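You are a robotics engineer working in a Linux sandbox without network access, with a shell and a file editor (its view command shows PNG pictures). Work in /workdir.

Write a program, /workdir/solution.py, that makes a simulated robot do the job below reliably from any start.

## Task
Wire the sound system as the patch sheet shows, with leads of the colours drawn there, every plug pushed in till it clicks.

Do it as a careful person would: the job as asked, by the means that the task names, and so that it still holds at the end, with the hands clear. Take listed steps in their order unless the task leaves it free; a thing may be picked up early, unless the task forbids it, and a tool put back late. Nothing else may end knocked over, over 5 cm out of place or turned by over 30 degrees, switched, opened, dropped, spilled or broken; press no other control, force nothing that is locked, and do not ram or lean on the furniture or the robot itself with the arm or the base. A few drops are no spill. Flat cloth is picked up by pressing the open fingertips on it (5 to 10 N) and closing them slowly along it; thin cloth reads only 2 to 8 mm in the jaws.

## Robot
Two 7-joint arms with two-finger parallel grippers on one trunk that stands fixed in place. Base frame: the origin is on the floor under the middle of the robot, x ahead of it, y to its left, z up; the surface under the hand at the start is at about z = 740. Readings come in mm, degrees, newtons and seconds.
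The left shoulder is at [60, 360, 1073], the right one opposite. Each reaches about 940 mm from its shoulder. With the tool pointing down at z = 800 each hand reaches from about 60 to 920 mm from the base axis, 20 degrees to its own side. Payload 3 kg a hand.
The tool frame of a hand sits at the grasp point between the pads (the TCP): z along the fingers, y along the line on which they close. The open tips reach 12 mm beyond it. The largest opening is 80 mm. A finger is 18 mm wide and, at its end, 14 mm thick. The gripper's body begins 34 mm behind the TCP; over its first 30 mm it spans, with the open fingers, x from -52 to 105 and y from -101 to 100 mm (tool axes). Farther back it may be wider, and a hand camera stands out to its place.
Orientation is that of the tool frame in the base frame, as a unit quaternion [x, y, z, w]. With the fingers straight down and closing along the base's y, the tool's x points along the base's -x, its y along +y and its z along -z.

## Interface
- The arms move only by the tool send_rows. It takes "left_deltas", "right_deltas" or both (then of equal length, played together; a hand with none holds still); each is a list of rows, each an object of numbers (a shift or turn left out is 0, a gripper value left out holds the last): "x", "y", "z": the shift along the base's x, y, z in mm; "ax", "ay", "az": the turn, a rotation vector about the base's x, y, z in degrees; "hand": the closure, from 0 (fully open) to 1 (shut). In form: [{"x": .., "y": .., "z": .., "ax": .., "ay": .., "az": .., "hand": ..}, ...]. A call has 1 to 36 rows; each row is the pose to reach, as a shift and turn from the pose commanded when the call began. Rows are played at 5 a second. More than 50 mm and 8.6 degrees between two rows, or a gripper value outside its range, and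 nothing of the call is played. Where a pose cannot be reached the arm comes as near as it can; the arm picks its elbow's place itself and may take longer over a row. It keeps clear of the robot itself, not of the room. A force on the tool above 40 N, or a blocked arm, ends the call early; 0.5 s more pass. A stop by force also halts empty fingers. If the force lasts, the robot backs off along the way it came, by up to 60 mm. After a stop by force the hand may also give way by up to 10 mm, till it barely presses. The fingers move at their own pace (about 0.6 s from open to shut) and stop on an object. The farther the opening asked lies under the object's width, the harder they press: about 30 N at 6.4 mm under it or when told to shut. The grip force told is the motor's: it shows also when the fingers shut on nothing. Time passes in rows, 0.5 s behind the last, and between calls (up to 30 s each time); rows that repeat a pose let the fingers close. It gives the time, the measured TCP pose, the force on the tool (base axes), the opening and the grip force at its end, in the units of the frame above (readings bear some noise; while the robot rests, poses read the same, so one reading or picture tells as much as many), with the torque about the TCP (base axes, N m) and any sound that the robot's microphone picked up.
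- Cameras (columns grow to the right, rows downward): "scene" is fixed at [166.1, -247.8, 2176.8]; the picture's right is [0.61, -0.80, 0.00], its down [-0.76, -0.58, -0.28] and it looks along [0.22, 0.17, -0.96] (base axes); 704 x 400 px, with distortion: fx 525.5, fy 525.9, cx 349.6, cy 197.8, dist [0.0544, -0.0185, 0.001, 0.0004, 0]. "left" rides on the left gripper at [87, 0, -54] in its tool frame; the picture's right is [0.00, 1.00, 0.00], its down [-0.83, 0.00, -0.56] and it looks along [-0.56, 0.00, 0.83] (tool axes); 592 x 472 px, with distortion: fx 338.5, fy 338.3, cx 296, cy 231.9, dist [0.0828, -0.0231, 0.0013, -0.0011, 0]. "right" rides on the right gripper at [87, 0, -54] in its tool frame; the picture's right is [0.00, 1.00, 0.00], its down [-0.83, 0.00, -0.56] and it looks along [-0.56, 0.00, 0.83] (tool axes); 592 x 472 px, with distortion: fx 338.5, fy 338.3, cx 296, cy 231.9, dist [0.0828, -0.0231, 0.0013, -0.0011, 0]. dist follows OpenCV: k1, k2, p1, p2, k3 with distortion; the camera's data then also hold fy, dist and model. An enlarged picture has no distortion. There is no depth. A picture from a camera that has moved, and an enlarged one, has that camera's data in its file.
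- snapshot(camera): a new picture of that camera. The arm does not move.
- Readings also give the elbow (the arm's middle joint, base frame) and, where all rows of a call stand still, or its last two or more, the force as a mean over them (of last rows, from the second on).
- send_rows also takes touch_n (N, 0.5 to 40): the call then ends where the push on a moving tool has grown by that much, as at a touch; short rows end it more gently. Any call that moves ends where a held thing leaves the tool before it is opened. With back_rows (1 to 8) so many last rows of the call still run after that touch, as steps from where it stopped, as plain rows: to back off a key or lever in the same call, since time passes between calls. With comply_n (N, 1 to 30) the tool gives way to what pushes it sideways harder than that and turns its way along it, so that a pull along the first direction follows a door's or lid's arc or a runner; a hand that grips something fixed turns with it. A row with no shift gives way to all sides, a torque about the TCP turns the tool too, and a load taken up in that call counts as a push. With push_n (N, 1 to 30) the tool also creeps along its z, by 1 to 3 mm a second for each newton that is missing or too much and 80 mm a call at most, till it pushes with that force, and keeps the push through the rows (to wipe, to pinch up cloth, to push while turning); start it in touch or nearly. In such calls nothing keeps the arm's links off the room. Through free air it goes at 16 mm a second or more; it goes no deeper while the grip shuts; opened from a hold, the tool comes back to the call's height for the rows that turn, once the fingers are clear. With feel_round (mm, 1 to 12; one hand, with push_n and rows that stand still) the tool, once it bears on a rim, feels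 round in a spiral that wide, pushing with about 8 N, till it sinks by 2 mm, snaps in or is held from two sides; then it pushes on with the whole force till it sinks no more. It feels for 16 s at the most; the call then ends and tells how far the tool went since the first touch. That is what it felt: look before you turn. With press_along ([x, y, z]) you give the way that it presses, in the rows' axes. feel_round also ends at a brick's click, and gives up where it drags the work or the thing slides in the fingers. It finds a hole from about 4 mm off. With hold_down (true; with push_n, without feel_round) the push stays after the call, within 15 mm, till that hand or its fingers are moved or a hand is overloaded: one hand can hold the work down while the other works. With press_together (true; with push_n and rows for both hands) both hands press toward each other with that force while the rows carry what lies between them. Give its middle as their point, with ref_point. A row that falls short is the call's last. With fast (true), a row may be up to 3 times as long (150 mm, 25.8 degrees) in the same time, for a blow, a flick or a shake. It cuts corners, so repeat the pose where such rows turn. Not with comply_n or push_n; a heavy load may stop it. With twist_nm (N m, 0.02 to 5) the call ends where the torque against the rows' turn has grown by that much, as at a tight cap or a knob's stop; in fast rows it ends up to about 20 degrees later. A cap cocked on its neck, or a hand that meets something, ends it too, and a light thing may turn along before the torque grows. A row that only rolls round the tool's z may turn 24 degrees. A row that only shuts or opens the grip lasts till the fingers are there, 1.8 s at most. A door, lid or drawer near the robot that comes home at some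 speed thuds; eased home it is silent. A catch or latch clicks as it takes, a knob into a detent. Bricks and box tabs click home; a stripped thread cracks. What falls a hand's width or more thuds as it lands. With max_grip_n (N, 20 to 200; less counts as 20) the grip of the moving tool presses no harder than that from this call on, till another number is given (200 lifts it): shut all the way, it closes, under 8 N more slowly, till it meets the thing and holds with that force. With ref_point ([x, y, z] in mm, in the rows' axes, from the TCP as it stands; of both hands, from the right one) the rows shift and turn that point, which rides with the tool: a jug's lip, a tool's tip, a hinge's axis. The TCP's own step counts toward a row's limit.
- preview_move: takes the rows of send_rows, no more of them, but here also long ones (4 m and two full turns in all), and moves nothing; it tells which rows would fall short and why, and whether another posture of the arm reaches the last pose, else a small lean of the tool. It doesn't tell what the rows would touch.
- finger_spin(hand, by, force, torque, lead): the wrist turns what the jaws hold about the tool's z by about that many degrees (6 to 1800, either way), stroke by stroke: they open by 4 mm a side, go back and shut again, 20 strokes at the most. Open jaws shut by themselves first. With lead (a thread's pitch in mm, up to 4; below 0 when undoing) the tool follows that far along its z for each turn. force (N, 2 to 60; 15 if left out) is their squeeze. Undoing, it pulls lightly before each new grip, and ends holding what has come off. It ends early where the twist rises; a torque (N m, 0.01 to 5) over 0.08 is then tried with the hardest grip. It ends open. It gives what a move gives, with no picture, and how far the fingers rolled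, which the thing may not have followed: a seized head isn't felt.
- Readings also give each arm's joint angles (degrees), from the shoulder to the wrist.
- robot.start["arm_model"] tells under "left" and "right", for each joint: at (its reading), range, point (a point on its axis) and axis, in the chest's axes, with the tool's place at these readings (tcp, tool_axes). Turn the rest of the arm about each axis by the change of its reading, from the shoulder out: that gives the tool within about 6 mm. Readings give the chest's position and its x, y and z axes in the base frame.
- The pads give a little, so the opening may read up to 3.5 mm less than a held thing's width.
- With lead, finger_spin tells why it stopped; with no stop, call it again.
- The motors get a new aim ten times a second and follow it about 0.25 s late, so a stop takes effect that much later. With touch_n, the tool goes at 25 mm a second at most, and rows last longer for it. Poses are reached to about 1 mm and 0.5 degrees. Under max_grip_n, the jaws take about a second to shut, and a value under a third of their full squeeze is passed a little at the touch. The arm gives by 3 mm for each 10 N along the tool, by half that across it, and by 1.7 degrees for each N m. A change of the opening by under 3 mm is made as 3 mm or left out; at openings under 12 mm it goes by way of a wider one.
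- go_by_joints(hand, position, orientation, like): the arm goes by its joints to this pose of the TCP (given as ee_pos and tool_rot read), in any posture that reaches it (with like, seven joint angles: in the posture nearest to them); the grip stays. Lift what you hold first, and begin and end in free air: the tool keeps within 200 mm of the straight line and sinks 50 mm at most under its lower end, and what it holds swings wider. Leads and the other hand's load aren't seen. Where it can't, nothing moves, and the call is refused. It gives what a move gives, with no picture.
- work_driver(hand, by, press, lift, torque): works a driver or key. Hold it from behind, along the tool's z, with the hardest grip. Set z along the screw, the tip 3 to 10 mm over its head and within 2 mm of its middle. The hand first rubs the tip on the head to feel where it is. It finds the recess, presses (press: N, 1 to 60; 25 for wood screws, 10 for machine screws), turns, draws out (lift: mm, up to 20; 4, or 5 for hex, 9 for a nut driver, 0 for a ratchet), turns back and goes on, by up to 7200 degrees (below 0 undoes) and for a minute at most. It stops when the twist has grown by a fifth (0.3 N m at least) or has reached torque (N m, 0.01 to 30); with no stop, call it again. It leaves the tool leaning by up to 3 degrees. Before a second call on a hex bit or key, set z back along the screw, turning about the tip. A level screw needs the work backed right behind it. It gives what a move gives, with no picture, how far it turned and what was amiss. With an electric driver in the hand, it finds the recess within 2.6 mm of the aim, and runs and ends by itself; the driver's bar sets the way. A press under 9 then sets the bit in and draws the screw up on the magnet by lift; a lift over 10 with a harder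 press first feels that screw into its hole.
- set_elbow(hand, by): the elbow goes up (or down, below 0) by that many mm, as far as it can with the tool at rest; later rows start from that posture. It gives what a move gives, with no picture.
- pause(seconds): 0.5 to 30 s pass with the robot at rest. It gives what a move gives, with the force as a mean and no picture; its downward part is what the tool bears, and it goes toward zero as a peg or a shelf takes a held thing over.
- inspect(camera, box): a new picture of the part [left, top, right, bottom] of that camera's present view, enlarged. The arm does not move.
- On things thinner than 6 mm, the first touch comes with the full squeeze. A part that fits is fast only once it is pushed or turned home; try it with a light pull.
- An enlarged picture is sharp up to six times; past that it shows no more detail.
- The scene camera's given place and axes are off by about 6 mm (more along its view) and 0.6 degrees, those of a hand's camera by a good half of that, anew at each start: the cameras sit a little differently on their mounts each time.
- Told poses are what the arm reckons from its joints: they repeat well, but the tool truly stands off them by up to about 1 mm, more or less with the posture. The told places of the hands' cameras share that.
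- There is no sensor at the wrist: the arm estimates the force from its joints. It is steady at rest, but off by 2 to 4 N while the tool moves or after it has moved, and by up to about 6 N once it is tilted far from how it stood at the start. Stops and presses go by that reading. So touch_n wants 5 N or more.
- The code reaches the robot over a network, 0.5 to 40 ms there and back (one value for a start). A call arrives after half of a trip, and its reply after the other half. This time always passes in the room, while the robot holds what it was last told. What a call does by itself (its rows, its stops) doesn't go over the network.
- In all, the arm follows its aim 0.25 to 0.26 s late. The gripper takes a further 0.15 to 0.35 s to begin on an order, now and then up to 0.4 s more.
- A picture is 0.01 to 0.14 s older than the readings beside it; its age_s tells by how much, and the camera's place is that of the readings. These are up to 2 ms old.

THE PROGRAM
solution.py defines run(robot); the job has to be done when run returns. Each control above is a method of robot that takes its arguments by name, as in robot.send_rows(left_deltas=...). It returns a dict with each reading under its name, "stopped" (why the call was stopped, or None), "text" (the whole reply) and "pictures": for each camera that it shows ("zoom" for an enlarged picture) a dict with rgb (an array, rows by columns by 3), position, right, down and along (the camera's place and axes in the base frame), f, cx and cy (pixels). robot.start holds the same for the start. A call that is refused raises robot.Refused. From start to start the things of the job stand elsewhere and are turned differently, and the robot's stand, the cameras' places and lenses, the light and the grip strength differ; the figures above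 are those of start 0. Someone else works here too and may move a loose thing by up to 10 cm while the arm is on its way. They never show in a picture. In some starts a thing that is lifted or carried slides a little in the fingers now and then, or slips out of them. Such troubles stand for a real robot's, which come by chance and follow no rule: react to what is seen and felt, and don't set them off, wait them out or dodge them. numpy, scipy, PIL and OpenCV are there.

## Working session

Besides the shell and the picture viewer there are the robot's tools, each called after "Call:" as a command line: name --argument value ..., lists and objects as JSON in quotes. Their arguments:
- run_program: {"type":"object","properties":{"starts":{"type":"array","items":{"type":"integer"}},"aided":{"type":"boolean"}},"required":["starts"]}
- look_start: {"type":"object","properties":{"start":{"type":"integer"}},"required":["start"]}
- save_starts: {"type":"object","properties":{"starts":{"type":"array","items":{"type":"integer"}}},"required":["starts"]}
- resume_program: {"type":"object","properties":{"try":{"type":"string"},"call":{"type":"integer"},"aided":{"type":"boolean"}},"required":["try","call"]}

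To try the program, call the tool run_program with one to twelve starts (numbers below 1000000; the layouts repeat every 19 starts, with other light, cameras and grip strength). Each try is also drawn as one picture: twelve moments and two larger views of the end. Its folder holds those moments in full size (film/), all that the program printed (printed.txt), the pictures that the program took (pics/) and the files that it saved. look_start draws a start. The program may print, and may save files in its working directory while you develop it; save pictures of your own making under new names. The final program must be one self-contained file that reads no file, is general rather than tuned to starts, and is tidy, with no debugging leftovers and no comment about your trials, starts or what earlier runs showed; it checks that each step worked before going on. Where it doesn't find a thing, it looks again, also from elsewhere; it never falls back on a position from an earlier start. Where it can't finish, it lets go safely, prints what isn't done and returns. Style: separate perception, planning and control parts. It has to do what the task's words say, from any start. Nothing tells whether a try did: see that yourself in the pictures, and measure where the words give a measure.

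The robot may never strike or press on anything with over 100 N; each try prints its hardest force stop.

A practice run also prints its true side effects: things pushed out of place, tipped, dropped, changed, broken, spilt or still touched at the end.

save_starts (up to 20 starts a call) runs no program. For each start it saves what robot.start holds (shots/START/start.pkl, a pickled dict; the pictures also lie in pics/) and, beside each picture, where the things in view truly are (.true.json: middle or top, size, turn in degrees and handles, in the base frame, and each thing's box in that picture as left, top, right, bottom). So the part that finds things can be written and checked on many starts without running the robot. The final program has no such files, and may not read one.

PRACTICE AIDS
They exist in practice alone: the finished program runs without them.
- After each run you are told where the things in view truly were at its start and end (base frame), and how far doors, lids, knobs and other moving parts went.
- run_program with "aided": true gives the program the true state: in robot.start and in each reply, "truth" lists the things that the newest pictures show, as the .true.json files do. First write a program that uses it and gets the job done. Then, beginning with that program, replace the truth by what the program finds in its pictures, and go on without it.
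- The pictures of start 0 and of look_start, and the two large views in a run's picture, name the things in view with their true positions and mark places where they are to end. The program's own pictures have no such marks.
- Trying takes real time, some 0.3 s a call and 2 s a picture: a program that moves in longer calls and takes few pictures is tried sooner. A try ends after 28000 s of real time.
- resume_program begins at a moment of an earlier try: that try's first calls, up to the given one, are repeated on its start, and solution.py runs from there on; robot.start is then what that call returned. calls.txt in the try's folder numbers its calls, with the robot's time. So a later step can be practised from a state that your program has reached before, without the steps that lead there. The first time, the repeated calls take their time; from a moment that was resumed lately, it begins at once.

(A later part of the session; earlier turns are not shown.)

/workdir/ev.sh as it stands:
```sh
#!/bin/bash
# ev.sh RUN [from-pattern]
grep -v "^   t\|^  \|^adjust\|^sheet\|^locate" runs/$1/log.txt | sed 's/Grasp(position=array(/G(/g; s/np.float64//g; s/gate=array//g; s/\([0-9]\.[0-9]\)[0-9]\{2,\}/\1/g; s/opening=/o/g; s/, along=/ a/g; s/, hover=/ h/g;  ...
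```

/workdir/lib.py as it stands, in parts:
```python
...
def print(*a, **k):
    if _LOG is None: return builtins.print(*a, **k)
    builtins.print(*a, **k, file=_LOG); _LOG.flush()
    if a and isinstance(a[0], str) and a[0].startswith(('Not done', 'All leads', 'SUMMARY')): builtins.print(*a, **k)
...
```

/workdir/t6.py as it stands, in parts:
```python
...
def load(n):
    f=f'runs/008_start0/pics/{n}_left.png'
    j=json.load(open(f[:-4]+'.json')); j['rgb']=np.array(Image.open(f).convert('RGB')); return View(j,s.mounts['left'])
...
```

View /workdir/v/m.png

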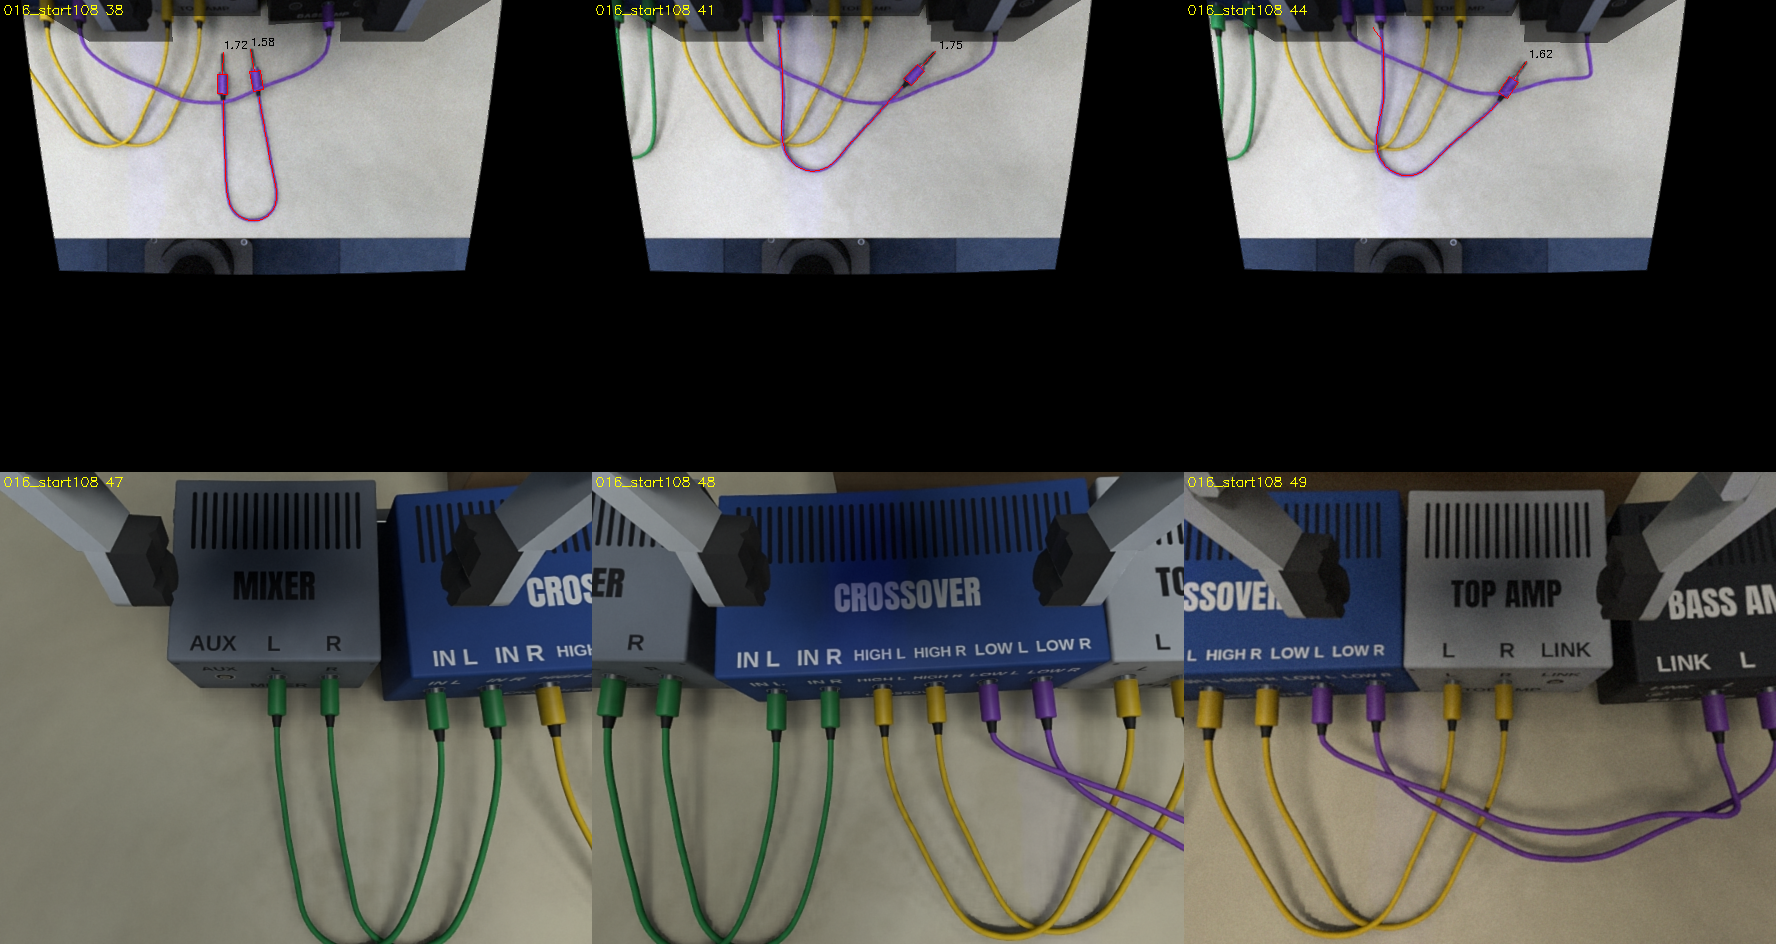

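```bash
cd /workdir && ./ev.sh 016_start110 200 | awk '/^SCAN [0-9]+ 2 /{f=1} f' | head -60; grep -n "thud" runs/016_start110/log.txt | sed 's/ j\[[-0-9, ]*\]//' | cut -c1-200
```

```text
SCAN 27 2 [] [(510, -227, 13, 1.77), (506, -291, -29, 1.77), (492, -448, -28, 1.73), (515, -389, -25, 1.71)] -> [([1, 0], 3.5, 420), ([2, 3], 2.8, 420)] 20.0
STEP 2 (3, 1) right [ 510. -227.  746.] 13 0.42 stuck 0
CLOSE 28 []
GRASP 0 True [1.5 0.1 0. ] -1 1.7 0 G([ 509.59, -227.1 ,  754.5 ] y12.0 t12, o28 a-2 h18.0, ([  2.49, -11.74,   0.  ]))
PUSH (3, 1) True True [ 3.2 -0.3 -0.8] [ 0.01 -1.28 -0.11]
SCAN 30 2 [(3, 1)] [(626, -404, 3, 1.0), (491, -447, -27, 1.71), (505, -419, -36, 1.65), (566, -463, -46, 1.61)] -> [([3, 0], 4.2, 428), ([1, 2], 3.3, 420)] 20.0
STEP 2 (1, 4) right [ 566. -463.  746.] -46 0.46 stuck 0
CLOSE 31 []
GRASP inf True [-0.8  2.3  0. ] -3 1.57 None None
FETCH (G([ 481.76, -356.51,  783.  ] y-62.9 t4.0, o14.0 a-133.0 h0.0, ([0., 0., 0.])), 'to', array([ 342., -497.,  757.]), 'lift', 50, 'cost', 39)
SNAG [ 314.9 -496.3  899.1] [0.9, 0.6, -2.6]
SNAG [ 313.5 -486.   908.2] [2.9, -0.2, -2.7]
SNAG [ 305.7 -502.5  939.8] [-1.9, -0.5, -1.6]
UNWIND right [84.3, -45.3, -76.0, 119.6, -34.2, 101.3, 24.6] [9.2, -5.6, -16.6, 122.5, -4.5, 87.5, -6.0] 521.5 [ 0.   0.3 -0.2]
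SCAN 32 2 [(3, 1)] [(626, -394, 3, 1.0), (491, -448, -27, 1.68), (505, -418, -35, 1.66)] -> [([0, -1], 25.0, 464), ([2, 1], 3.0, 416)] -10.0
SCAN 33 2 [(3, 1)] [(631, -383, 3, 1.0), (491, -447, -29, 1.72), (505, -418, -36, 1.34)] -> [([0, -1], 25.0, 464), ([2, 1], 3.0, 416)] -10.0
SCAN 34 2 [(3, 1)] [(631, -406, 3, 1.0), (507, -419, -35, 1.71), (492, -447, -26, 1.71)] -> [([0, -1], 25.0, 464), ([2, 1], 3.1, 420)] -10.0
SCAN 35 2 [(3, 1)] [(628, -367, 3, 1.0), (504, -416, -39, 1.74), (490, -446, -30, 1.73)] -> [([0, -1], 25.0, 372), ([1, 2], 30.0, 474)] -28.6
SCAN 36 2 [(3, 1)] [(628, -422, 3, 1.0), (493, -449, -22, 1.4), (506, -418, -37, 1.33)] -> [([0, -1], 25.0, 464), ([1, 2], 4.3, 420)] -10.0
STEP 2 (1, 4) right [ 434. -370.  746.] -39 0.77 stuck 1
CLOSE 37 []
GRASP inf False [0. 0. 0.] 0 0.0 None None
FETCH (G([ 398.71, -340.19,  753.6 ] y-39.4 t4.0, o14.0 a-45.0 h0.0, ([0., 0., 0.])), 'to', array([ 419., -280.,  757.]), 'lift', 50, 'cost', 20)
SEATS {(3, 1): [-0.5, -0.0]}
SCAN 39 2 [(3, 1)] [(626, -397, 3, 1.0), (513, -370, -46, 1.63), (484, -436, -46, 1.37)] -> [([0, -1], 25.0, 464), ([2, 1], 3.0, 420)] -10.0
SCAN 40 2 [(3, 1)] [(631, -385, 3, 1.0), (482, -435, -47, 1.68), (513, -370, -50, 1.57)] -> [([0, -1], 25.0, 464), ([1, 2], 2.8, 416)] -10.0
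SCAN 41 2 [(3, 1)] [(631, -408, 3, 1.0), (515, -371, -49, 1.71), (483, -435, -48, 1.62)] -> [([0, -1], 25.0, 464), ([2, 1], 3.1, 420)] -10.0
SCAN 42 2 [(3, 1)] [(628, -369, 3, 1.0), (481, -433, -50, 1.72), (512, -369, -51, 1.49)] -> [([0, 1], 27.4, 156), ([2, -1], 25.0, 48)] -28.0
SCAN 43 2 [(3, 1)] [(628, -424, 3, 1.0), (515, -373, -48, 1.71), (484, -437, -46, 1.62)] -> [([0, -1], 25.0, 464), ([1, 2], 4.0, 424)] -10.0
STEP 2 (1, 4) right [ 450. -307.  746.] -40 0.67 stuck 2
CLOSE 44 []
GRASP inf False [0. 0. 0.] 0 0.0 None None
FETCH (G([ 421.76, -281.43,  753.6 ] y-39.9 t4.0, o14.0 a-37.0 h0.0, ([0., 0., 0.])), 'to', array([ 462., -221.,  757.]), 'lift', 50, 'cost', 20)
SCAN 45 2 [(3, 1)] [(626, -401, 3, 1.0), (551, -313, -51, 1.76), (472, -407, -64, 1.63)] -> [([0, -1], 25.0, 464), ([1, 2], 2.7, 416)] -10.0
SCAN 46 2 [(3, 1)] [(631, -389, 3, 1.0), (472, -406, -65, 1.65)] -> [([0, -1], 25.0, 464), ([1, -1], 25.0, 432)] -40.0
SCAN 47 2 [(3, 1)] [(631, -412, 3, 1.0), (552, -314, -51, 1.74), (473, -408, -64, 1.48)] -> [([0, -1], 25.0, 464), ([2, 1], 2.9, 420)] -10.0
SCAN 48 2 [(3, 1)] [(628, -373, 3, 1.0), (549, -311, -53, 1.63), (470, -404, -67, 1.58)] -> [([0, -1], 25.0, 360), ([1, 2], 30.0, 250)] -30.0
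SCAN 49 2 [(3, 1)] [(628, -428, 3, 1.0), (473, -409, -66, 1.52), (551, -315, -51, 1.45)] -> [([0, -1], 25.0, 320), ([1, 2], 3.9, 424)] -10.0
STEP 2 (1, 4) right [ 473. -230.  746.] -37 0.63 stuck 3
CLOSE 50 []
GRASP inf False [0. 0. 0.] 0 0.0 None None
FETCH (G([ 430.28, -198.08,  753.6 ] y-30.4 t4.0, o14.0 a-53.0 h0.0, ([0., 0., 0.])), 'to', array([ 410., -258.,  757.]), 'lift', 50, 'cost', 20)
SCAN 51 2 [(3, 1)] [(626, -406, 3, 1.0), (489, -418, -40, 1.73), (560, -334, -23, 1.71)] -> [([0, -1], 25.0, 464), ([2, 1], 2.8, 420)] -10.0
SCAN 52 2 [(3, 1)] [(631, -394, 3, 1.0), (560, -334, -25, 1.71), (489, -418, -39, 1.68)] -> [([0, -1], 25.0, 464), ([1, 2], 2.8, 420)] -10.0
SCAN 53 2 [(3, 1)] [(631, -418, 3, 1.0), (489, -419, -41, 1.48)] -> [([0, -1], 25.0, 464), ([1, -1], 25.0, 464)] -40.0
SCAN 54 2 [(3, 1)] [(628, -378, 3, 1.0), (487, -416, -43, 1.47), (558, -333, -19, 1.36)] -> [([0, -1], 25.0, 464), ([1, 2], 3.3, 416)] -10.0
SCAN 55 2 [(3, 1)] [(628, -434, 3, 1.0), (560, -334, -25, 1.4)] -> [([0, -1], 25.0, 48), ([1, -1], 25.0, 448)] -40.0
STEP 2 (1, 4) right [ 471. -299.  746.] -37 0.6 stuck 4
CLOSE 56 []
GRASP inf False [0. 0. 0.] 0 0.0 None None
FETCH (G([ 441.76, -275.05,  753.6 ] y-35.2 t4.0, o14.0 a-37.0 h0.0, ([0., 0., 0.])), 'to', array([ 422., -215.,  757.]), 'lift', 50, 'cost', 22)
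SEATS {(3, 1): [-0.0, 0.0]}
SCAN 58 2 [(3, 1)] [(626, -402, 3, 1.0), (528, -291, -38, 1.75), (473, -386, -53, 1.63)] -> [([0, -1], 25.0, 320), ([1, 2], 2.8, 416)] -10.0
SCAN 59 2 [(3, 1)] [(631, -390, 3, 1.0), (473, -385, -52, 1.58), (528, -291, -39, 1.35)] -> [([0, -1], 25.0, 352), ([2, 1], 2.7, 416)] -10.0
SCAN 60 2 [(3, 1)] [(631, -414, 3, 1.0), (474, -388, -51, 1.74), (530, -292, -36, 1.71)] -> [([0, -1], 25.0, 324), ([2, 1], 3.0, 420)] -10.0
SCAN 61 2 [(3, 1)] [(628, -374, 3, 1.0), (527, -290, -41, 1.64), (471, -384, -55, 1.46)] -> [([0, -1], 25.0, 364), ([1, 2], 30.0, 257)] -30.0
SCAN 62 2 [(3, 1)] [(628, -429, 3, 1.0), (530, -293, -37, 1.75), (474, -387, -54, 1.67)] -> [([0, -1], 25.0, 288), ([2, 1], 3.9, 424)] -10.0
STEP 2 (1, 4) right [ 264. -448.  746.] -156 1.28 stuck 5
CLOSE 63 []
GRASP inf False [0. 0. 0.] 0 0.0 None None
414:   t824.7 r n25 [ 466.7 -402.4  995. ] e[-1.   0.8 -0.9] r[-0. -0.  0.] F[-0.6, 0.7, -2.4] w25.0 {'touch_n': 7.0} ['heard: thud']
415:   t826.4 r n6 [ 480.1 -369.6 1069.1] e[-0.9  1.  -0.3] r[-0.3 -0.2 -0.4] F[-2.0, 0.4, -0.9] w79.7  ['heard: thud, thud']
470:   t936.1 r n6 [ 480.1 -339.7 1069.1] e[ 0.2 -0.8 -0.4] r[-0.3 -0.  -0. ] F[-3.7, -1.9, -0.1] w79.7  ['heard: thud']
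1689:SUMMARY {'STEP': 57, 'SCAN': 241, 'FETCH': 42, 'MISSED': 0, 'PUSH': 15, 'snap': 15, 'RESEAT': 6, 'SNAG': 3, 'TRACK': 0, 'pop': 6, 'thud': 4} real 4896
```

View /workdir/runs/016_start110/film.png

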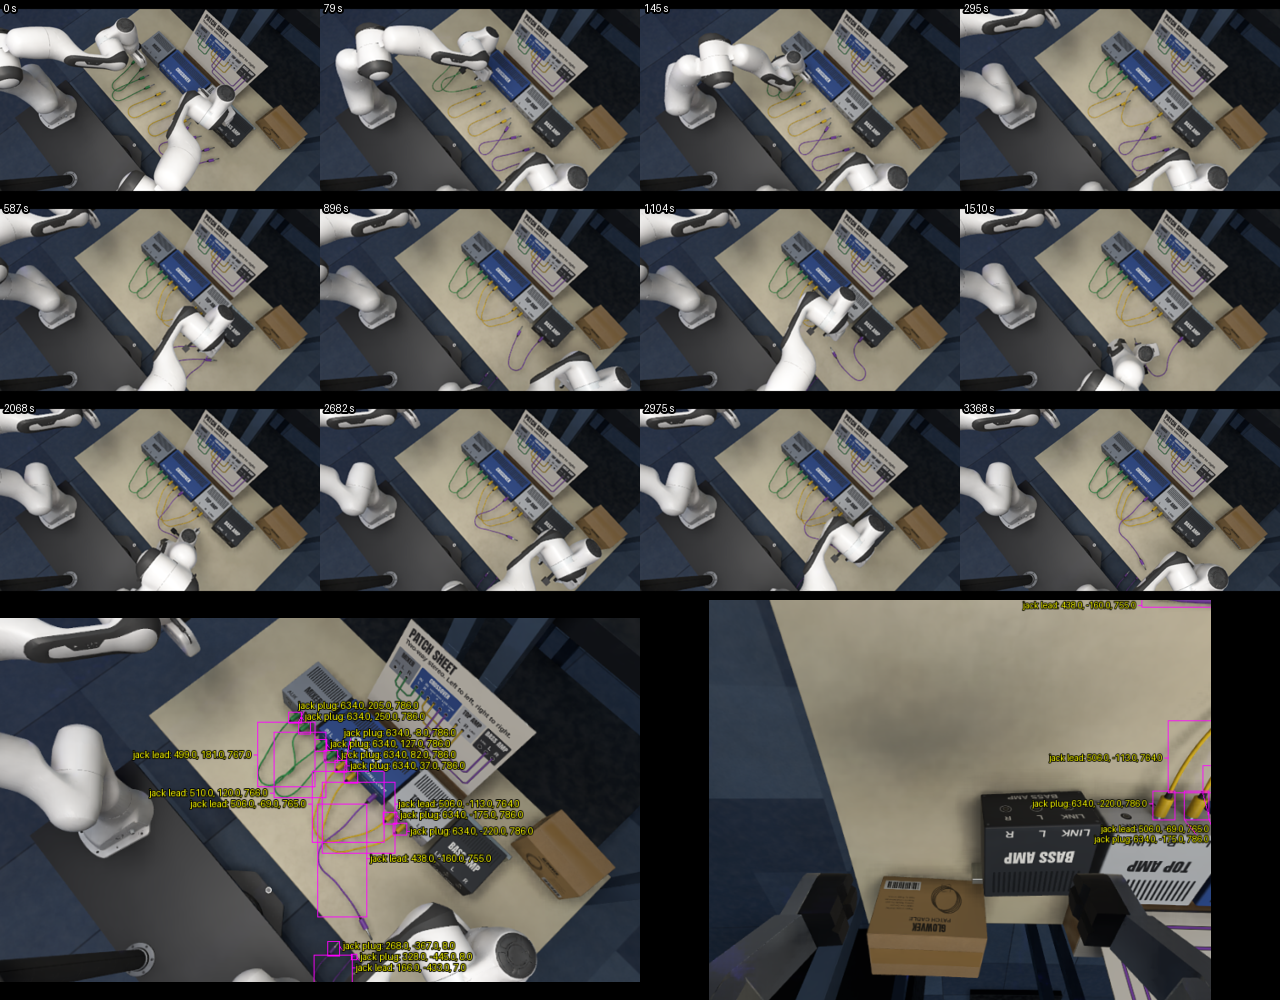

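```bash
cd /workdir && awk '/^CLOSE 31 /{f=1} /^SCAN 32 /{f=0} f' runs/016_start110/log.txt | sed 's/ j\[[-0-9, ]*\]//' | cut -c1-230; python3 rp.py 016_start110 27 30 31 32
```

```text
CLOSE 31 []
GRASP inf True [-0.8  2.3  0. ] -3 1.57 None None
FETCH (Grasp(position=array([ 481.76, -356.51,  783.  ]), yaw=-62.938428529072866, tilt=4.0, opening=14.0, along=-133.0, hover=0.0, gate=array([0., 0., 0.])), 'to', array([ 342., -497.,  757.]), 'lift', 50, 'cost', 39)
   t480.0 r n10 [ 481.8 -356.5  872. ] e[0.6 0.5 0.4] r[-0.1  0.2  0.1] F[-1.7, -0.2, -0.5] w13.8  
   t480.7 r n1 [ 481.8 -356.5  833. ] e[0.5 0.1 0.3] r[-0.1  0.2  0.1] F[-1.2, -0.7, -2.0] w13.8  
   t483.9 r n13 [ 481.8 -356.5  783. ] e[ 0.3 -0.3 -0.5] r[-0.1  0.3  0.1] F[-1.0, -0.3, -1.1] w13.8 {'touch_n': 9.0} 
   t484.8 r n1 [ 481.8 -356.5  783. ] e[ 0.2 -0.3 -0.5] r[-0.1  0.3  0.1] F[-0.9, -0.3, -1.1] w3.8  
   t492.5 r n36 [ 369.9 -468.7  803. ] e[ 0.2  0.3 -0.6] r[0.  0.2 0.1] F[1.0, 0.4, -2.1] w3.8 {'touch_n': 12.0} 
   t494.6 r n8 [ 342.  -496.7  803. ] e[ 0.4  0.4 -0.6] r[0.  0.2 0.1] F[-1.8, 1.3, -1.3] w3.8 {'touch_n': 12.0} 
   t497.5 r n12 [ 342.  -496.7  756.6] e[0.6 0.1 0.3] r[0.  0.2 0.1] F[-1.9, -1.7, 0.1] w3.8 {'touch_n': 9.0} 
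   t498.8 r n1 [ 342.6 -496.6  756.9] e[0. 0. 0.] r[ 0. -0.  0.] F[-2.1, -1.7, 0.1] w17.9  
   t505.5 r n25 [ 295.  -496.7  995. ] e[ 19.9   0.4 -95.9] r[-0.3  0.2 -0. ] F[0.9, 0.6, -2.6] w18.2 {'touch_n': 7.0} ["stopped in row 16 (right hand): the force on the tool changed by as much as was asked; the commanded pose now
SNAG [ 314.9 -496.3  899.1] [0.9, 0.6, -2.6]
   t506.5 r n5 [ 314.8 -456.3  889.1] e[ -0.3 -30.1   6.9] r[-0.1  0.1 -0. ] F[-1.5, -1.9, -1.9] w18.2 {'touch_n': 7.0} ["right hand out of reach, approached as far as the arm can: row 2 (row 2: the arm would meet the robot's body
   t507.9 r n11 [ 294.7 -486.4  995. ] e[ 18.8   0.4 -86.8] r[ 0.1 -0.1 -0.2] F[2.9, -0.2, -2.7] w18.6 {'touch_n': 7.0} ["stopped in row 3 (right hand): the force on the tool changed by as much as was asked; the commanded pose now
SNAG [ 313.5 -486.   908.2] [2.9, -0.2, -2.7]
   t509.5 r n9 [ 313.6 -566.   898.2] e[ 0.3 63.9  7.8] r[0. 0. 0.] F[5.4, 1.3, -4.4] w19.2 {'touch_n': 7.0} ["stopped in row 3 (right hand): the force on the tool changed by as much as was asked; the commanded pose now lies on th
   t511.4 r n9 [ 294.4 -502.6  995. ] e[ 11.3   0.1 -55.2] r[0.2 0.  0.3] F[-1.9, -0.5, -1.6] w16.6 {'touch_n': 7.0} ['stopped in row 4 (right hand): the held thing left the tool; the commanded pose is now the measured one']
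SNAG [ 305.7 -502.5  939.8] [-1.9, -0.5, -1.6]
   t513.2 r n12 [ 305.5 -392.5  929.8] e[  0.3 -79.5   7.1] r[0. 0. 0.] F[0.1, 0.3, 0.5] w16.6 {'touch_n': 7.0} ["right hand out of reach, approached as far as the arm can: row 4 (row 4: the arm would meet the robot's body; short 
   t516.1 r n6 [ 294.2 -472.   995. ] e[-0.6  0.3  0.1] r[0. 0. 0.] F[-0.8, -0.2, -1.5] w16.6 {'touch_n': 7.0} 
   t518.6 r n10 [ 480.2 -430.3 1069.1] e[-0.2  0.7  0.2] r[ 0.2 -0.   0.2] F[-3.7, 1.7, -1.3] w80.0  
UNWIND right [84.3, -45.3, -76.0, 119.6, -34.2, 101.3, 24.6] [9.2, -5.6, -16.6, 122.5, -4.5, 87.5, -6.0] 521.5 [ 0.   0.3 -0.2]
```

View /workdir/v/m.png

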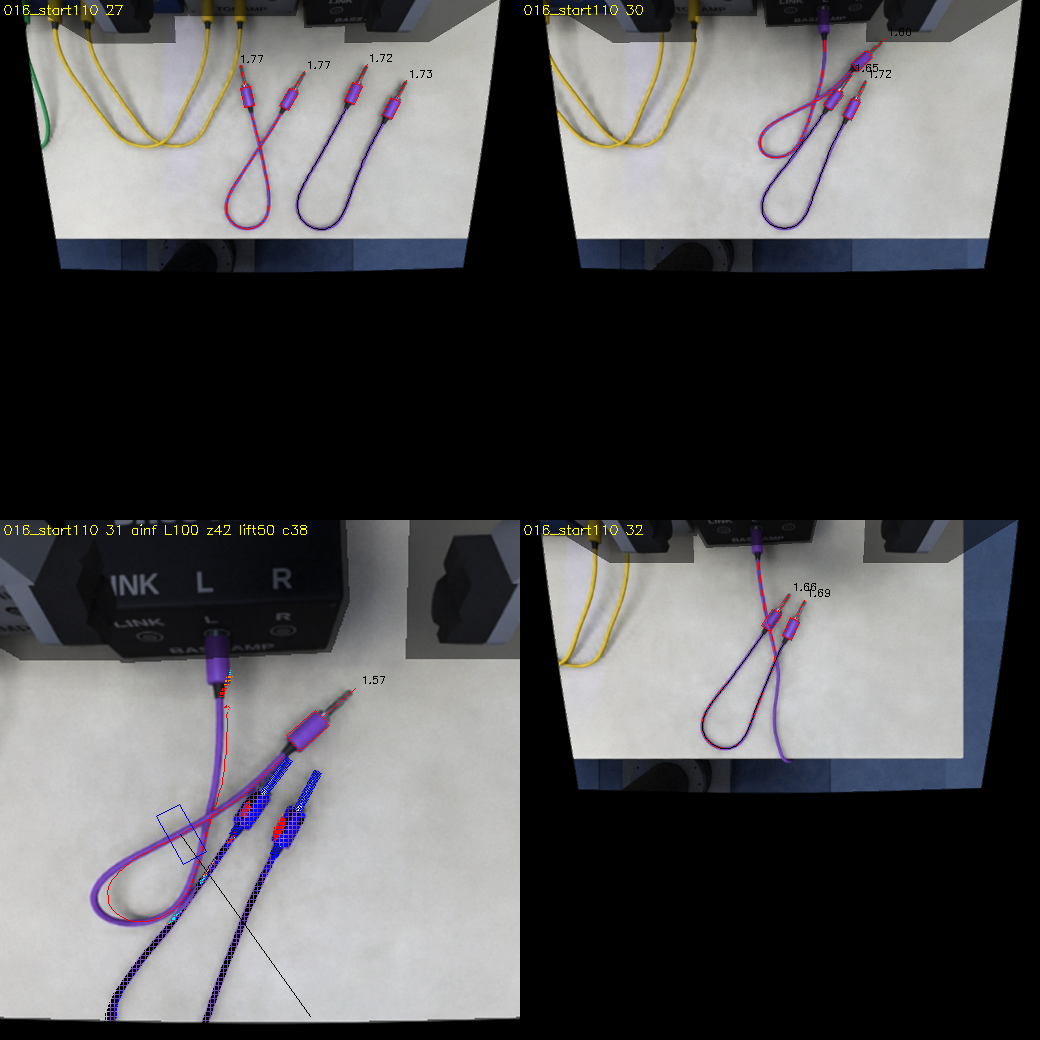

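```bash
cd /workdir && for r in 109 112 113; do echo == $r; ./ev.sh 016_start$r 190 | grep -B4 -A3 "MISSED\|False False"; done; grep -h "thud\|left the tool" runs/016_start1{09,12,13}/log.txt | sed 's/ j\[[-0-9, ]*\]//' | cut -c1-220
```

```text
== 109
STEP 2 (1, 5) right [ 520. -374.  746.] -66 0.71 stuck 0
CLOSE 34 []
GRASP inf True [-1.2  2.7  0. ] 0 1.55 None None
FETCH (G([ 500.78, -335.85,  760.  ] y-42.5 t4.0, o22.0 a-37.0 h(17.5), ([-8.12, -8.84,  0.  ])), 'to', array([ 401., -356.,  757.]), 'lift', 16, 'cost', 57)
MISSED 0.0 [-0.2  0.6 -0.6]
SCAN 35 2 [] [(521, -368, -72, 1.72), (484, -402, -66, 1.7)] -> [([0, 1], 3.1, 420)] 20.0
STEP 2 (1, 5) right [ 521. -368.  746.] -72 0.77 stuck 1
CLOSE 36 []
--
PUSH (3, 2) True True [ 2.4 -0.4 -0. ] [-0.02  0.93  0.31]
SEATS {(0, 2): [-0.5, -1.0], (0, 1): [-0.7, -1.0], (1, 1): [1.7, 0.0], (1, 0): [2.0, 0.5], (1, 2): [2.3, -0.5], (1, 3): [2.0, 0.5], (1, 4): [2.0, -1.0], (1, 5): [1.8, -1.0], (2, 0): [2.2, 1.
UNWIND right [-90.4, -55.0, 110.4, 71.5, 59.4, 102.9, 26.9] [40.3, 34.1, 12.5, 75.6, 8.6, 83.6, 49.5] 692.1 [-0.3 -0.4 -0.1]
All leads are wired.
SUMMARY {'STEP': 14, 'SCAN': 16, 'FETCH': 2, 'MISSED': 1, 'PUSH': 12, 'snap': 12, 'RESEAT': 0, 'SNAG': 0, 'TRACK': 2, 'pop': 0, 'thud': 0} real 1271
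== 112
SCAN 21 1 [] [(540, 87, 6, 1.71), (548, 21, 9, 1.66)] -> [([0, 1], 2.6, 416)] 20.0
STEP 1 (2, 0) left [548.  21. 746.] 9 0.49 stuck 0
CLOSE 22 []
GRASP 1 True [ 1.3 -0.2  0. ] -2 1.71 0 G([551.07,  20.75, 754.5 ] y6.8 t12, o28 a2 h18.0, ([-1.42, 11.92,  0.  ]))
MISSED 28.1 [ 0.8 -0.8  3.8]
UNWIND left [46.0, 16.8, -19.5, 95.3, 15.8, 91.7, 23.1] [19.9, 16.2, 10.1, 95.6, 9.5, 90.3, 28.4] 368.6 [ 0.2 -0.2 -0. ]
SCAN 23 1 [] [(540, 88, 7, 1.73), (547, 20, 7, 1.64)] -> [([1, 0], 2.6, 420)] 20.0
STEP 1 (2, 0) left [547.  20. 746.] 7 0.49 stuck 1
--
GRASP 0 True [-0.3  1.8  0. ] 1 1.69 7 G([466.78, -78.81, 754.5 ] y-71.0 t12, o28 a-2 h0.0, ([0., 0., 0.]))
PUSH (3, 2) True True [-0.  -0.9 -0.1] [ 0.   -0.86  0.22]
SEATS {(0, 1): [1.0, -0.0], (0, 2): [2.5, -0.1], (1, 0): [1.5, 1.0], (1, 1): [1.0, 0.0], (1, 3): [1.0, 0.5], (1, 2): [1.3, -1.0], (1, 4): [1.3, -1.0], (1, 5): [0.8, -0.5], (2, 1): [1.5, 2.0]
All leads are wired.
SUMMARY {'STEP': 16, 'SCAN': 20, 'FETCH': 3, 'MISSED': 1, 'PUSH': 12, 'snap': 12, 'RESEAT': 0, 'SNAG': 0, 'TRACK': 0, 'pop': 0, 'thud': 0} real 1353
== 113
GRASP 0 True [ 0.9 -0.4  0. ] 1 1.36 -7 G([ 669.28, -140.78,  754.5 ] y10.1 t12, o28 a2 h0.0, ([0., 0., 0.]))
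PUSH (1, 5) True True [ 1.5 -0.   0.4] [-0.04 -0.29  0.62]
SEATS {(0, 1): [-0.0, 0.0], (0, 2): [-0.5, -0.0], (1, 0): [1.5, 0.0], (1, 1): [0.5, 0.0], (1, 3): [2.0, -0.5], (1, 2): [2.0, -1.0], (1, 4): [1.0, 0.0], (1, 5): [1.8, -2.0], (2, 1): [-1.3, 1.
All leads are wired.
SUMMARY {'STEP': 14, 'SCAN': 14, 'FETCH': 1, 'MISSED': 0, 'PUSH': 13, 'snap': 12, 'RESEAT': 0, 'SNAG': 0, 'TRACK': 0, 'pop': 0, 'thud': 1} real 1312
SUMMARY {'STEP': 14, 'SCAN': 16, 'FETCH': 2, 'MISSED': 1, 'PUSH': 12, 'snap': 12, 'RESEAT': 0, 'SNAG': 0, 'TRACK': 2, 'pop': 0, 'thud': 0} real 1271
SUMMARY {'STEP': 16, 'SCAN': 20, 'FETCH': 3, 'MISSED': 1, 'PUSH': 12, 'snap': 12, 'RESEAT': 0, 'SNAG': 0, 'TRACK': 0, 'pop': 0, 'thud': 0} real 1353
   t280.0 l n5 [ 581.8  118.6 1069.1] e[-0.3 -0.1 -0.4] r[-0.   0.2 -0.2] F[-1.5, -0.8, -0.7] w79.6  ['heard: thud']
SUMMARY {'STEP': 14, 'SCAN': 14, 'FETCH': 1, 'MISSED': 0, 'PUSH': 13, 'snap': 12, 'RESEAT': 0, 'SNAG': 0, 'TRACK': 0, 'pop': 0, 'thud': 1} real 1312
```

```bash
cd /workdir && cp -r src src_v4 && cat src/c_sheet.py | head -30; cat viz.py | head -50; python3 - <<'E'
import json
t=json.load(open('/workdir/shots/13/pics/000_scene.true.json'))
for x in (t if isinstance(t,list) else t.get('things',t)): 
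    if 'jack' not in x['name']: print(x)
E
```

```text
# ----------------------------------------------------------------------------------------------
# Perception: the patch sheet
# ----------------------------------------------------------------------------------------------

@dataclass
class Link:
    """One line of the sheet: its colour (an index into the hues) and its sockets as (unit, socket)."""
    colour: int
    ends: tuple


@dataclass
class Sheet:
    counts: list
    hues: list
    links: list


def upright_sheet(view):
    """The picture turned upright and balanced on the paper, and the box of the blue block drawn on it."""
    rgb = view.rgb[::-1, ::-1]
    image = balanced(rgb, rgb.max(-1) - rgb.min(-1) < 0.35 * rgb.max(-1))
    labels, _ = ndimage.label(ndimage.binary_opening(blue_mask(image), np.ones((2, 2))))
    best = None
    for rows, columns in ndimage.find_objects(labels):
        height, width = rows.stop - rows.start, columns.stop - columns.start
        below = image[rows.stop + 3:rows.stop + height, columns].min(-1)
        above = image[max(rows.start - 5, 0):max(rows.start - 2, 0), columns].min(-1)
        on_paper = below.size and above.size and np.median(below) > 0.55 and np.median(above) > 0.55
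        if on_paper and width > 50 and 1.4 < width / height < 3.5 and (best is None or width > best[2]):
from lib import *
from PIL import Image
def draw(tm,plugs=(),paths=(),scale=1.0,pts=(),boxes=(),text=None,heights=None):
    im=np.clip(tm.image*200,0,255).astype(np.uint8); im[~tm.seen]//=2
    k=scale*tm.step
    im=cv2.resize(im,None,fx=k,fy=k,interpolation=cv2.INTER_CUBIC)
    im=np.ascontiguousarray(im[::-1,::-1]); H,W=im.shape[:2]
    def px(p):
        c=(tm.cells(p)+.5)*k-.5; return np.round(np.stack([W-1-c[...,1],H-1-c[...,0]],-1)).astype(np.int32)
    if heights is not None and len(heights):
        o=heights[np.argsort(heights[:,2])]; q=px(o); ok=(q[:,0]>=0)&(q[:,0]<W)&(q[:,1]>=0)&(q[:,1]<H)
        pal=np.array([(0,0,0),(0,0,255),(0,255,255),(255,140,0),(255,0,0)],np.uint8)
        im[q[ok,1],q[ok,0]]=pal[np.digitize(o[ok,2],[6,14,21,32])]
    for p in plugs:
        cv2.polylines(im,[px(p.point([-15,15,15,49,15,15,-15],[-8,-8,0,0,0,8,8]))],True,(255,0,0),1)
        cv2.putText(im,f'{p.score:.2f}',tuple(int(v) for v in px(p.point(55))),0,.35,(0,0,0),1)
    cols=[(255,0,0),(0,0,0),(0,255,255),(255,0,255),(0,0,255),(255,255,255)]
    for i,p in enumerate(paths): cv2.polylines(im,[px(p)],False,cols[i%6],1)
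    for p in pts: 
        q=px(p); q=q[(q[:,0]>=0)&(q[:,0]<W)&(q[:,1]>=0)&(q[:,1]<H)]; im[q[:,1],q[:,0]]=(255,0,0)
    for b in boxes: cv2.polylines(im,[px(b)],True,(0,0,255),1)
    if text: cv2.putText(im,text,(3,14),0,.45,(255,255,0),1)
    return im
def sheet_of(ims,cols,out='/workdir/v/m.png'):
    h=max(i.shape[0] for i in ims); w=max(i.shape[1] for i in ims)
    W=np.zeros((h*((len(ims)+cols-1)//cols),w*cols,3),np.uint8)
    for j,i in enumerate(ims): W[h*(j//cols):h*(j//cols)+i.shape[0],w*(j%cols):w*(j%cols)+i.shape[1]]=i
    Image.fromarray(W).save(out)
```

```bash
cd /workdir && awk '/^SCAN 1[6-9] |^SCAN 2[0-9] /{c++} c>=1&&c<=3' runs/016_start113/log.txt | sed 's/ j\[[-0-9, ]*\]//' | cut -c1-200 | grep -n "" | sed -n 1,60p; ls shots/13 shots/13/pics
```

```text
1:SCAN 16 1 [(1, 3)] [(745, 202, -2, 1.0), (659, 132, -8, 1.73), (640, 105, 25, 1.71), (666, 43, 25, 1.69)] -> [([0, 1], 3.7, 436), ([2, 3], 2.7, 420)] 20.0
2:STEP 1 (2, 1) left [659. 132. 746.] -8 0.77 stuck 0
3:   t243.2 l n8 [559.3  72.4 957.8] e[-0.4 -0.5 -0.6] r[-0.2 -0.2 -0.1] F[0.0, -0.3, 0.6] w79.9  
4:   t246.3 l n13 [559.5 202.4 957.8] e[ 0.1 -0.4  0. ] r[-0.3  0.1 -0.1] F[-0.8, -2.6, 0.0] w79.9  
5:   t248.5 l n8 [646.4 137.3 975.9] e[ 0.1 -0.  -0.5] r[0.  0.2 0.1] F[-2.7, -1.4, -0.6] w79.9  
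6:CLOSE 17 []
7:GRASP 175 True [ 0.8 -0.   0. ] 0 1.76 28 Grasp(position=array([661.89, 132.16, 754.5 ]), yaw=20.0, tilt=12, opening=35, along=2, hover=0.0, gate=array([0., 0., 0.]))
8:FETCH (Grasp(position=array([619.81, 139.04, 755.5 ]), yaw=-8.917630794243848, tilt=4.0, opening=14.0, along=-37.0, hover=0.0, gate=array([0., 0., 0.])), 'to', array([520., 159., 757.]), 'lift', 50, '
9:   t252.2 l n6 [619.8 139.  872. ] e[-0.  -0.   0.2] r[0.2 0.2 0.2] F[1.3, -1.9, 0.3] w13.9  
10:   t253.1 l n2 [619.8 139.  805.5] e[ 0.2 -0.2  0.8] r[0.1 0.2 0.1] F[-0.4, -1.8, 0.2] w13.9  
11:   t256.2 l n13 [619.8 139.  755.5] e[-0.3 -0.3  0. ] r[0.2 0.2 0.2] F[-2.1, 0.0, 2.2] w13.9 {'touch_n': 9.0} 
12:   t257.3 l n1 [619.8 139.  755.5] e[-0.3 -0.1  0. ] r[-0.   0.1  0.1] F[-0.9, -0.8, 1.6] w4.1  
13:   t264.1 l n31 [519.8 159.1 803. ] e[-0.  -0.4 -0.1] r[-0.   0.1  0.1] F[0.9, -1.4, 0.0] w4.1 {'touch_n': 12.0} 
14:   t267.0 l n12 [519.8 159.1 756.6] e[-0.3 -0.1  0. ] r[-0.   0.1  0.1] F[-1.1, -0.2, 0.8] w4.1 {'touch_n': 9.0} 
15:   t268.2 l n1 [519.5 159.  756.6] e[-0.1  0.   0. ] r[-0. -0. -0.] F[-1.1, -0.1, 0.9] w18.0  
16:   t278.5 l n25 [471.8 159.  995. ] e[-0.1  0.2 -0.1] r[-0.1  0.  -0. ] F[0.6, -1.0, 0.0] w18.0 {'touch_n': 7.0} 
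17:   t280.0 l n5 [ 581.8  118.6 1069.1] e[-0.3 -0.1 -0.4] r[-0.   0.2 -0.2] F[-1.5, -0.8, -0.7] w79.6  ['heard: thud']
18:UNWIND left [43.6, 22.0, -26.6, 89.1, 16.8, 95.7, 14.5] [16.1, 20.2, 6.5, 89.3, 7.1, 94.0, 21.6] 281.7 [ 0.1 -0.5  0.2]
19:SCAN 18 1 [(1, 3)] [(745, 203, -2, 1.0), (615, 42, -44, 1.69), (640, 106, 24, 1.68), (669, 33, 19, 1.65)] -> [([0, 1], 3.3, 436), ([3, 2], 7.7, 420)] 9.8
20:STEP 1 (2, 1) left [615.  42. 746.] -44 0.77 stuck 1
21:   t286.3 l n8 [524.4   1.6 957.8] e[-0.2 -0.5  0.1] r[-0.   0.1  0.1] F[-1.0, -2.2, 1.1] w79.6  
22:   t289.5 l n13 [524.5 131.6 957.8] e[-0.   0.2  0.3] r[-0.1 -0.1  0.1] F[-0.9, -1.6, 0.5] w79.6  
23:   t291.6 l n8 [611.5  66.5 975.9] e[-0.4 -0.3 -0.5] r[-0.1  0.2  0.2] F[-1.8, -1.0, -0.7] w79.6  
24:CLOSE 19 []
25:GRASP 0 True [0.4 1.4 0. ] -2 1.7 0 Grasp(position=array([611.4 ,  47.03, 754.5 ]), yaw=-46.0, tilt=12, opening=28, along=-5, hover=18.0, gate=array([-8.04, 25.6 ,  0.  ]))
26:   t294.6 l n6 [690.7 -18.7 904.4] e[-0.2 -0.   0.6] r[-0.2  0.3  0.2] F[1.0, 0.0, 0.1] w79.6  
27:locate (2, 1) [0, 1, 2] [ 1.  -0.2  0. ] 0.2
28:   t296.9 l n7 [603.4  72.6 872. ] e[ 0. -0.  0.] r[-0.2  0.1  0.1] F[1.7, 0.8, 0.0] w0.0  
29:   t297.8 l n2 [603.4  72.6 821. ] e[0.3 0.5 0.4] r[-0.2  0.1  0.1] F[1.4, -0.9, 1.5] w0.0  
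30:   t301.0 l n13 [603.4  72.6 771. ] e[0.  0.2 0.1] r[-0.2  0.1  0.2] F[0.4, -0.6, 0.3] w0.0 {'touch_n': 9.0} 
31:   t302.7 l n6 [611.4  47.  771. ] e[-0.5 -0.1 -0.4] r[-0.1  0.1  0.2] F[0.3, -0.6, 0.6] w0.0 {'touch_n': 12.0} 
32:   t304.0 l n1 [611.4  47.  771. ] e[-0.5 -0.2 -0.4] r[-0.1  0.1  0.2] F[0.4, -0.9, 0.3] w27.9  
33:   t305.8 l n6 [611.4  47.  754.5] e[-0.2 -0.   0.1] r[-0.1  0.1  0.2] F[-0.1, -1.2, 1.9] w27.9 {'touch_n': 9.0} 
34:   t306.9 l n1 [611.4  47.  754.5] e[-0.2 -0.   0.1] r[-0.1  0.1  0.2] F[0.4, -1.5, 1.0] w14.6  
35:   t308.8 l n7 [603.4  72.6 758.6] e[-0.6 -0.1  0.3] r[-0.1  0.1  0.2] F[0.9, -0.5, 0.5] w14.6 {'touch_n': 12.0} 
36:   t311.4 l n10 [665.9 -19.9 822. ] e[-0.1  0.3  0. ] r[ 0.1 -0.1  0.3] F[0.0, 0.4, 2.0] w14.6  
37:   t312.7 l n4 [682.9 -19.9 793.1] e[-3.  -0.2 -1.7] r[0.1 0.1 0.3] F[-8.4, 0.3, 0.3] w14.6  
38:   t331.6 l n4 [682.9 -19.9 793.1] e[42.4 -3.7 -7.2] r[-0.2 -9.3 -2.6] F[-4.8, 1.1, 2.2] w15.0 {'push_n': 25.0, 'feel_round': 4.0} ['the left tool went since the first touch: [45.3, -3.3, -5.3]', 'sto
39:   t334.8 l n13 [725.3 -23.6 785.9] e[ 0.7 -1.  -0.4] r[-0.3 -0.6  0.1] F[-23.8, 4.3, 5.7] w15.0 {'push_n': 24.0} 
40:   t337.9 l n13 [734.8 -26.2 783.4] e[-8.9  1.4  1.8] r[ 0.1 -0.   0. ] F[-22.9, 3.7, 4.7] w15.0 {'push_n': 24.0} 
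41:   t341.0 l n13 [734.4 -26.2 783.5] e[-8.4  1.1  1.5] r[ 0.  -0.  -0.1] F[-24.6, 3.7, 5.1] w15.0 {'push_n': 24.0} 
42:PUSH (2, 1) True False [ 8.1 -5.3 -8.1] [-0.02 -0.63  0.47]
43:   t342.3 l n1 [726.  -25.1 785. ] e[-2.1  3.4  1.7] r[0.4 0.8 0.1] F[1.7, -0.4, 1.4] w25.2  
44:   t351.3 l n22 [682.2 -21.7 995. ] e[ 0.3 -0.2  0. ] r[0. 0. 0.] F[1.2, -0.1, 1.2] w25.2 {'touch_n': 7.0} 
45:   t352.0 l n1 [682.2 -21.7 995. ] e[ 0.3 -0.2 -0.3] r[0. 0. 0.] F[1.1, -0.1, 1.2] w25.2  
46:   t355.4 l n13 [ 460.1  509.9 1073.1] e[ 0.3 -0.1 -0.2] r[-0.1  0.1 -0. ] F[0.2, -2.9, 0.9] w79.9  
47:   t359.1 r n14 [719.1 -19.2 986.9] e[-15.8 -28.4   4.6] r[-0.1 -1.4  0.1] F[1.1, -0.4, 3.4] w79.9  ['right hand out of reach, approached as far as the arm can: row 13 (row 13: the arm is stretched; s
48:   seat 1 [-25.99  -5.07   0.  ] 0.4
49:SEATS {(2, 1): None}
50:   t360.9 r n5 [691.7 -19.2 904.4] e[ 0.2 -0.4 -0.1] r[ 0.1  0.1 -0.1] F[0.0, -0.2, 1.5] w79.9  
51:locate (2, 1) [0, 1, 2] [-0.2 -0.8  0. ] 0.2
52:   t361.9 r n1 [691.7 -19.2 932. ] e[ 0.3 -0.8 -0.1] r[ 0.1  0.1 -0.1] F[-0.6, -0.5, 1.7] w79.9  
53:   t365.8 r n13 [ 460.1 -510.1 1073.1] e[1.1 0.2 0.4] r[-0.1  0.   0.1] F[0.4, 0.2, 1.9] w79.9  
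54:   t368.5 l n11 [719.3 195.  986.9] e[ 0.4 -0.2 -0.8] r[-0.1  0.2  0.3] F[-0.3, -3.0, -0.6] w79.9  
55:   seat 3 [ 1.45 -2.04  0.  ] 1.55
56:SEATS {(1, 3): [1.4, -2.0]}
57:   t370.2 l n5 [ 581.8  113.9 1069.1] e[-0.1 -0.4  0.4] r[-0.4 -0.2 -0.1] F[-0.4, -3.0, 1.1] w79.9  
58:SCAN 23 1 [(1, 3)] [(745, 204, -2, 1.0), (668, 33, 17, 1.7), (641, 106, 23, 1.65), (697, -20, -17, 1.47)] -> [([0, 3], 3.2, 436), ([1, 2], 3.0, 420)] 16.6
59:STEP 1 (2, 1) right [697. -20. 746.] -17 0.69 stuck 2
60:   t372.6 l n1 [ 581.8  113.9 1069.1] e[ 0.2 -0.2 -0.1] r[-0.4 -0.  -0.1] F[-0.3, -2.2, 0.6] w79.9  
shots/13:
pics
start.pkl

shots/13/pics:
000_left.json
000_left.png
000_left.true.json
000_right.json
000_right.png
000_right.true.json
000_scene.json
000_scene.png
000_scene.true.json
```

```bash
cd /workdir && grep -H "^PUSH" runs/013_*/log.txt runs/016_*/log.txt | grep -v "True True" | cut -c1-120; echo; grep -c "^PUSH" runs/013_*/log.txt runs/016_*/log.txt | awk -F: '{s+=$2} END{print s}'; echo; grep -H "thud" runs/01[0-6]_*/log.txt | grep -v SUMMARY | sed 's/ j\[[-0-9, ]*\]//' | cut -c1-150; python3 - <<'E'
import json
t=json.load(open('/workdir/shots/13/pics/000_scene.true.json'))
for x in (t if isinstance(t,list) else t.get('things',t)): 
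    if 'jack' not in x['name']: print(x)
E
```

```text
runs/013_start102/log.txt:PUSH (1, 3) True False [10.8 -0.2  0.3] [-0.    0.99  0.07]
runs/016_start102/log.txt:PUSH (1, 3) True False [11.1  0.3 -0.1] [-0.    1.25  0.35]
runs/016_start108/log.txt:PUSH (3, 2) False False [-33.    6.7   2.5] [ 0.02 -0.83  0.46]
runs/016_start113/log.txt:PUSH (2, 1) True False [ 8.1 -5.3 -8.1] [-0.02 -0.63  0.47]

288

runs/013_start99/log.txt:   t523.8 l n8 [ 431.1  -95.6 1069.1] e[0.1 0.6 0.7] r[ 0.1 -0.  -0.1] F[0.9, 1.7, -1.1] w80.0  ['heard: thud']
runs/016_start110/log.txt:   t824.7 r n25 [ 466.7 -402.4  995. ] e[-1.   0.8 -0.9] r[-0. -0.  0.] F[-0.6, 0.7, -2.4] w25.0 {'touch_n': 7.0} ['heard: t
runs/016_start110/log.txt:   t826.4 r n6 [ 480.1 -369.6 1069.1] e[-0.9  1.  -0.3] r[-0.3 -0.2 -0.4] F[-2.0, 0.4, -0.9] w79.7  ['heard: thud, thud']
runs/016_start110/log.txt:   t936.1 r n6 [ 480.1 -339.7 1069.1] e[ 0.2 -0.8 -0.4] r[-0.3 -0.  -0. ] F[-3.7, -1.9, -0.1] w79.7  ['heard: thud']
runs/016_start113/log.txt:   t280.0 l n5 [ 581.8  118.6 1069.1] e[-0.3 -0.1 -0.4] r[-0.   0.2 -0.2] F[-1.5, -0.8, -0.7] w79.6  ['heard: thud']
```

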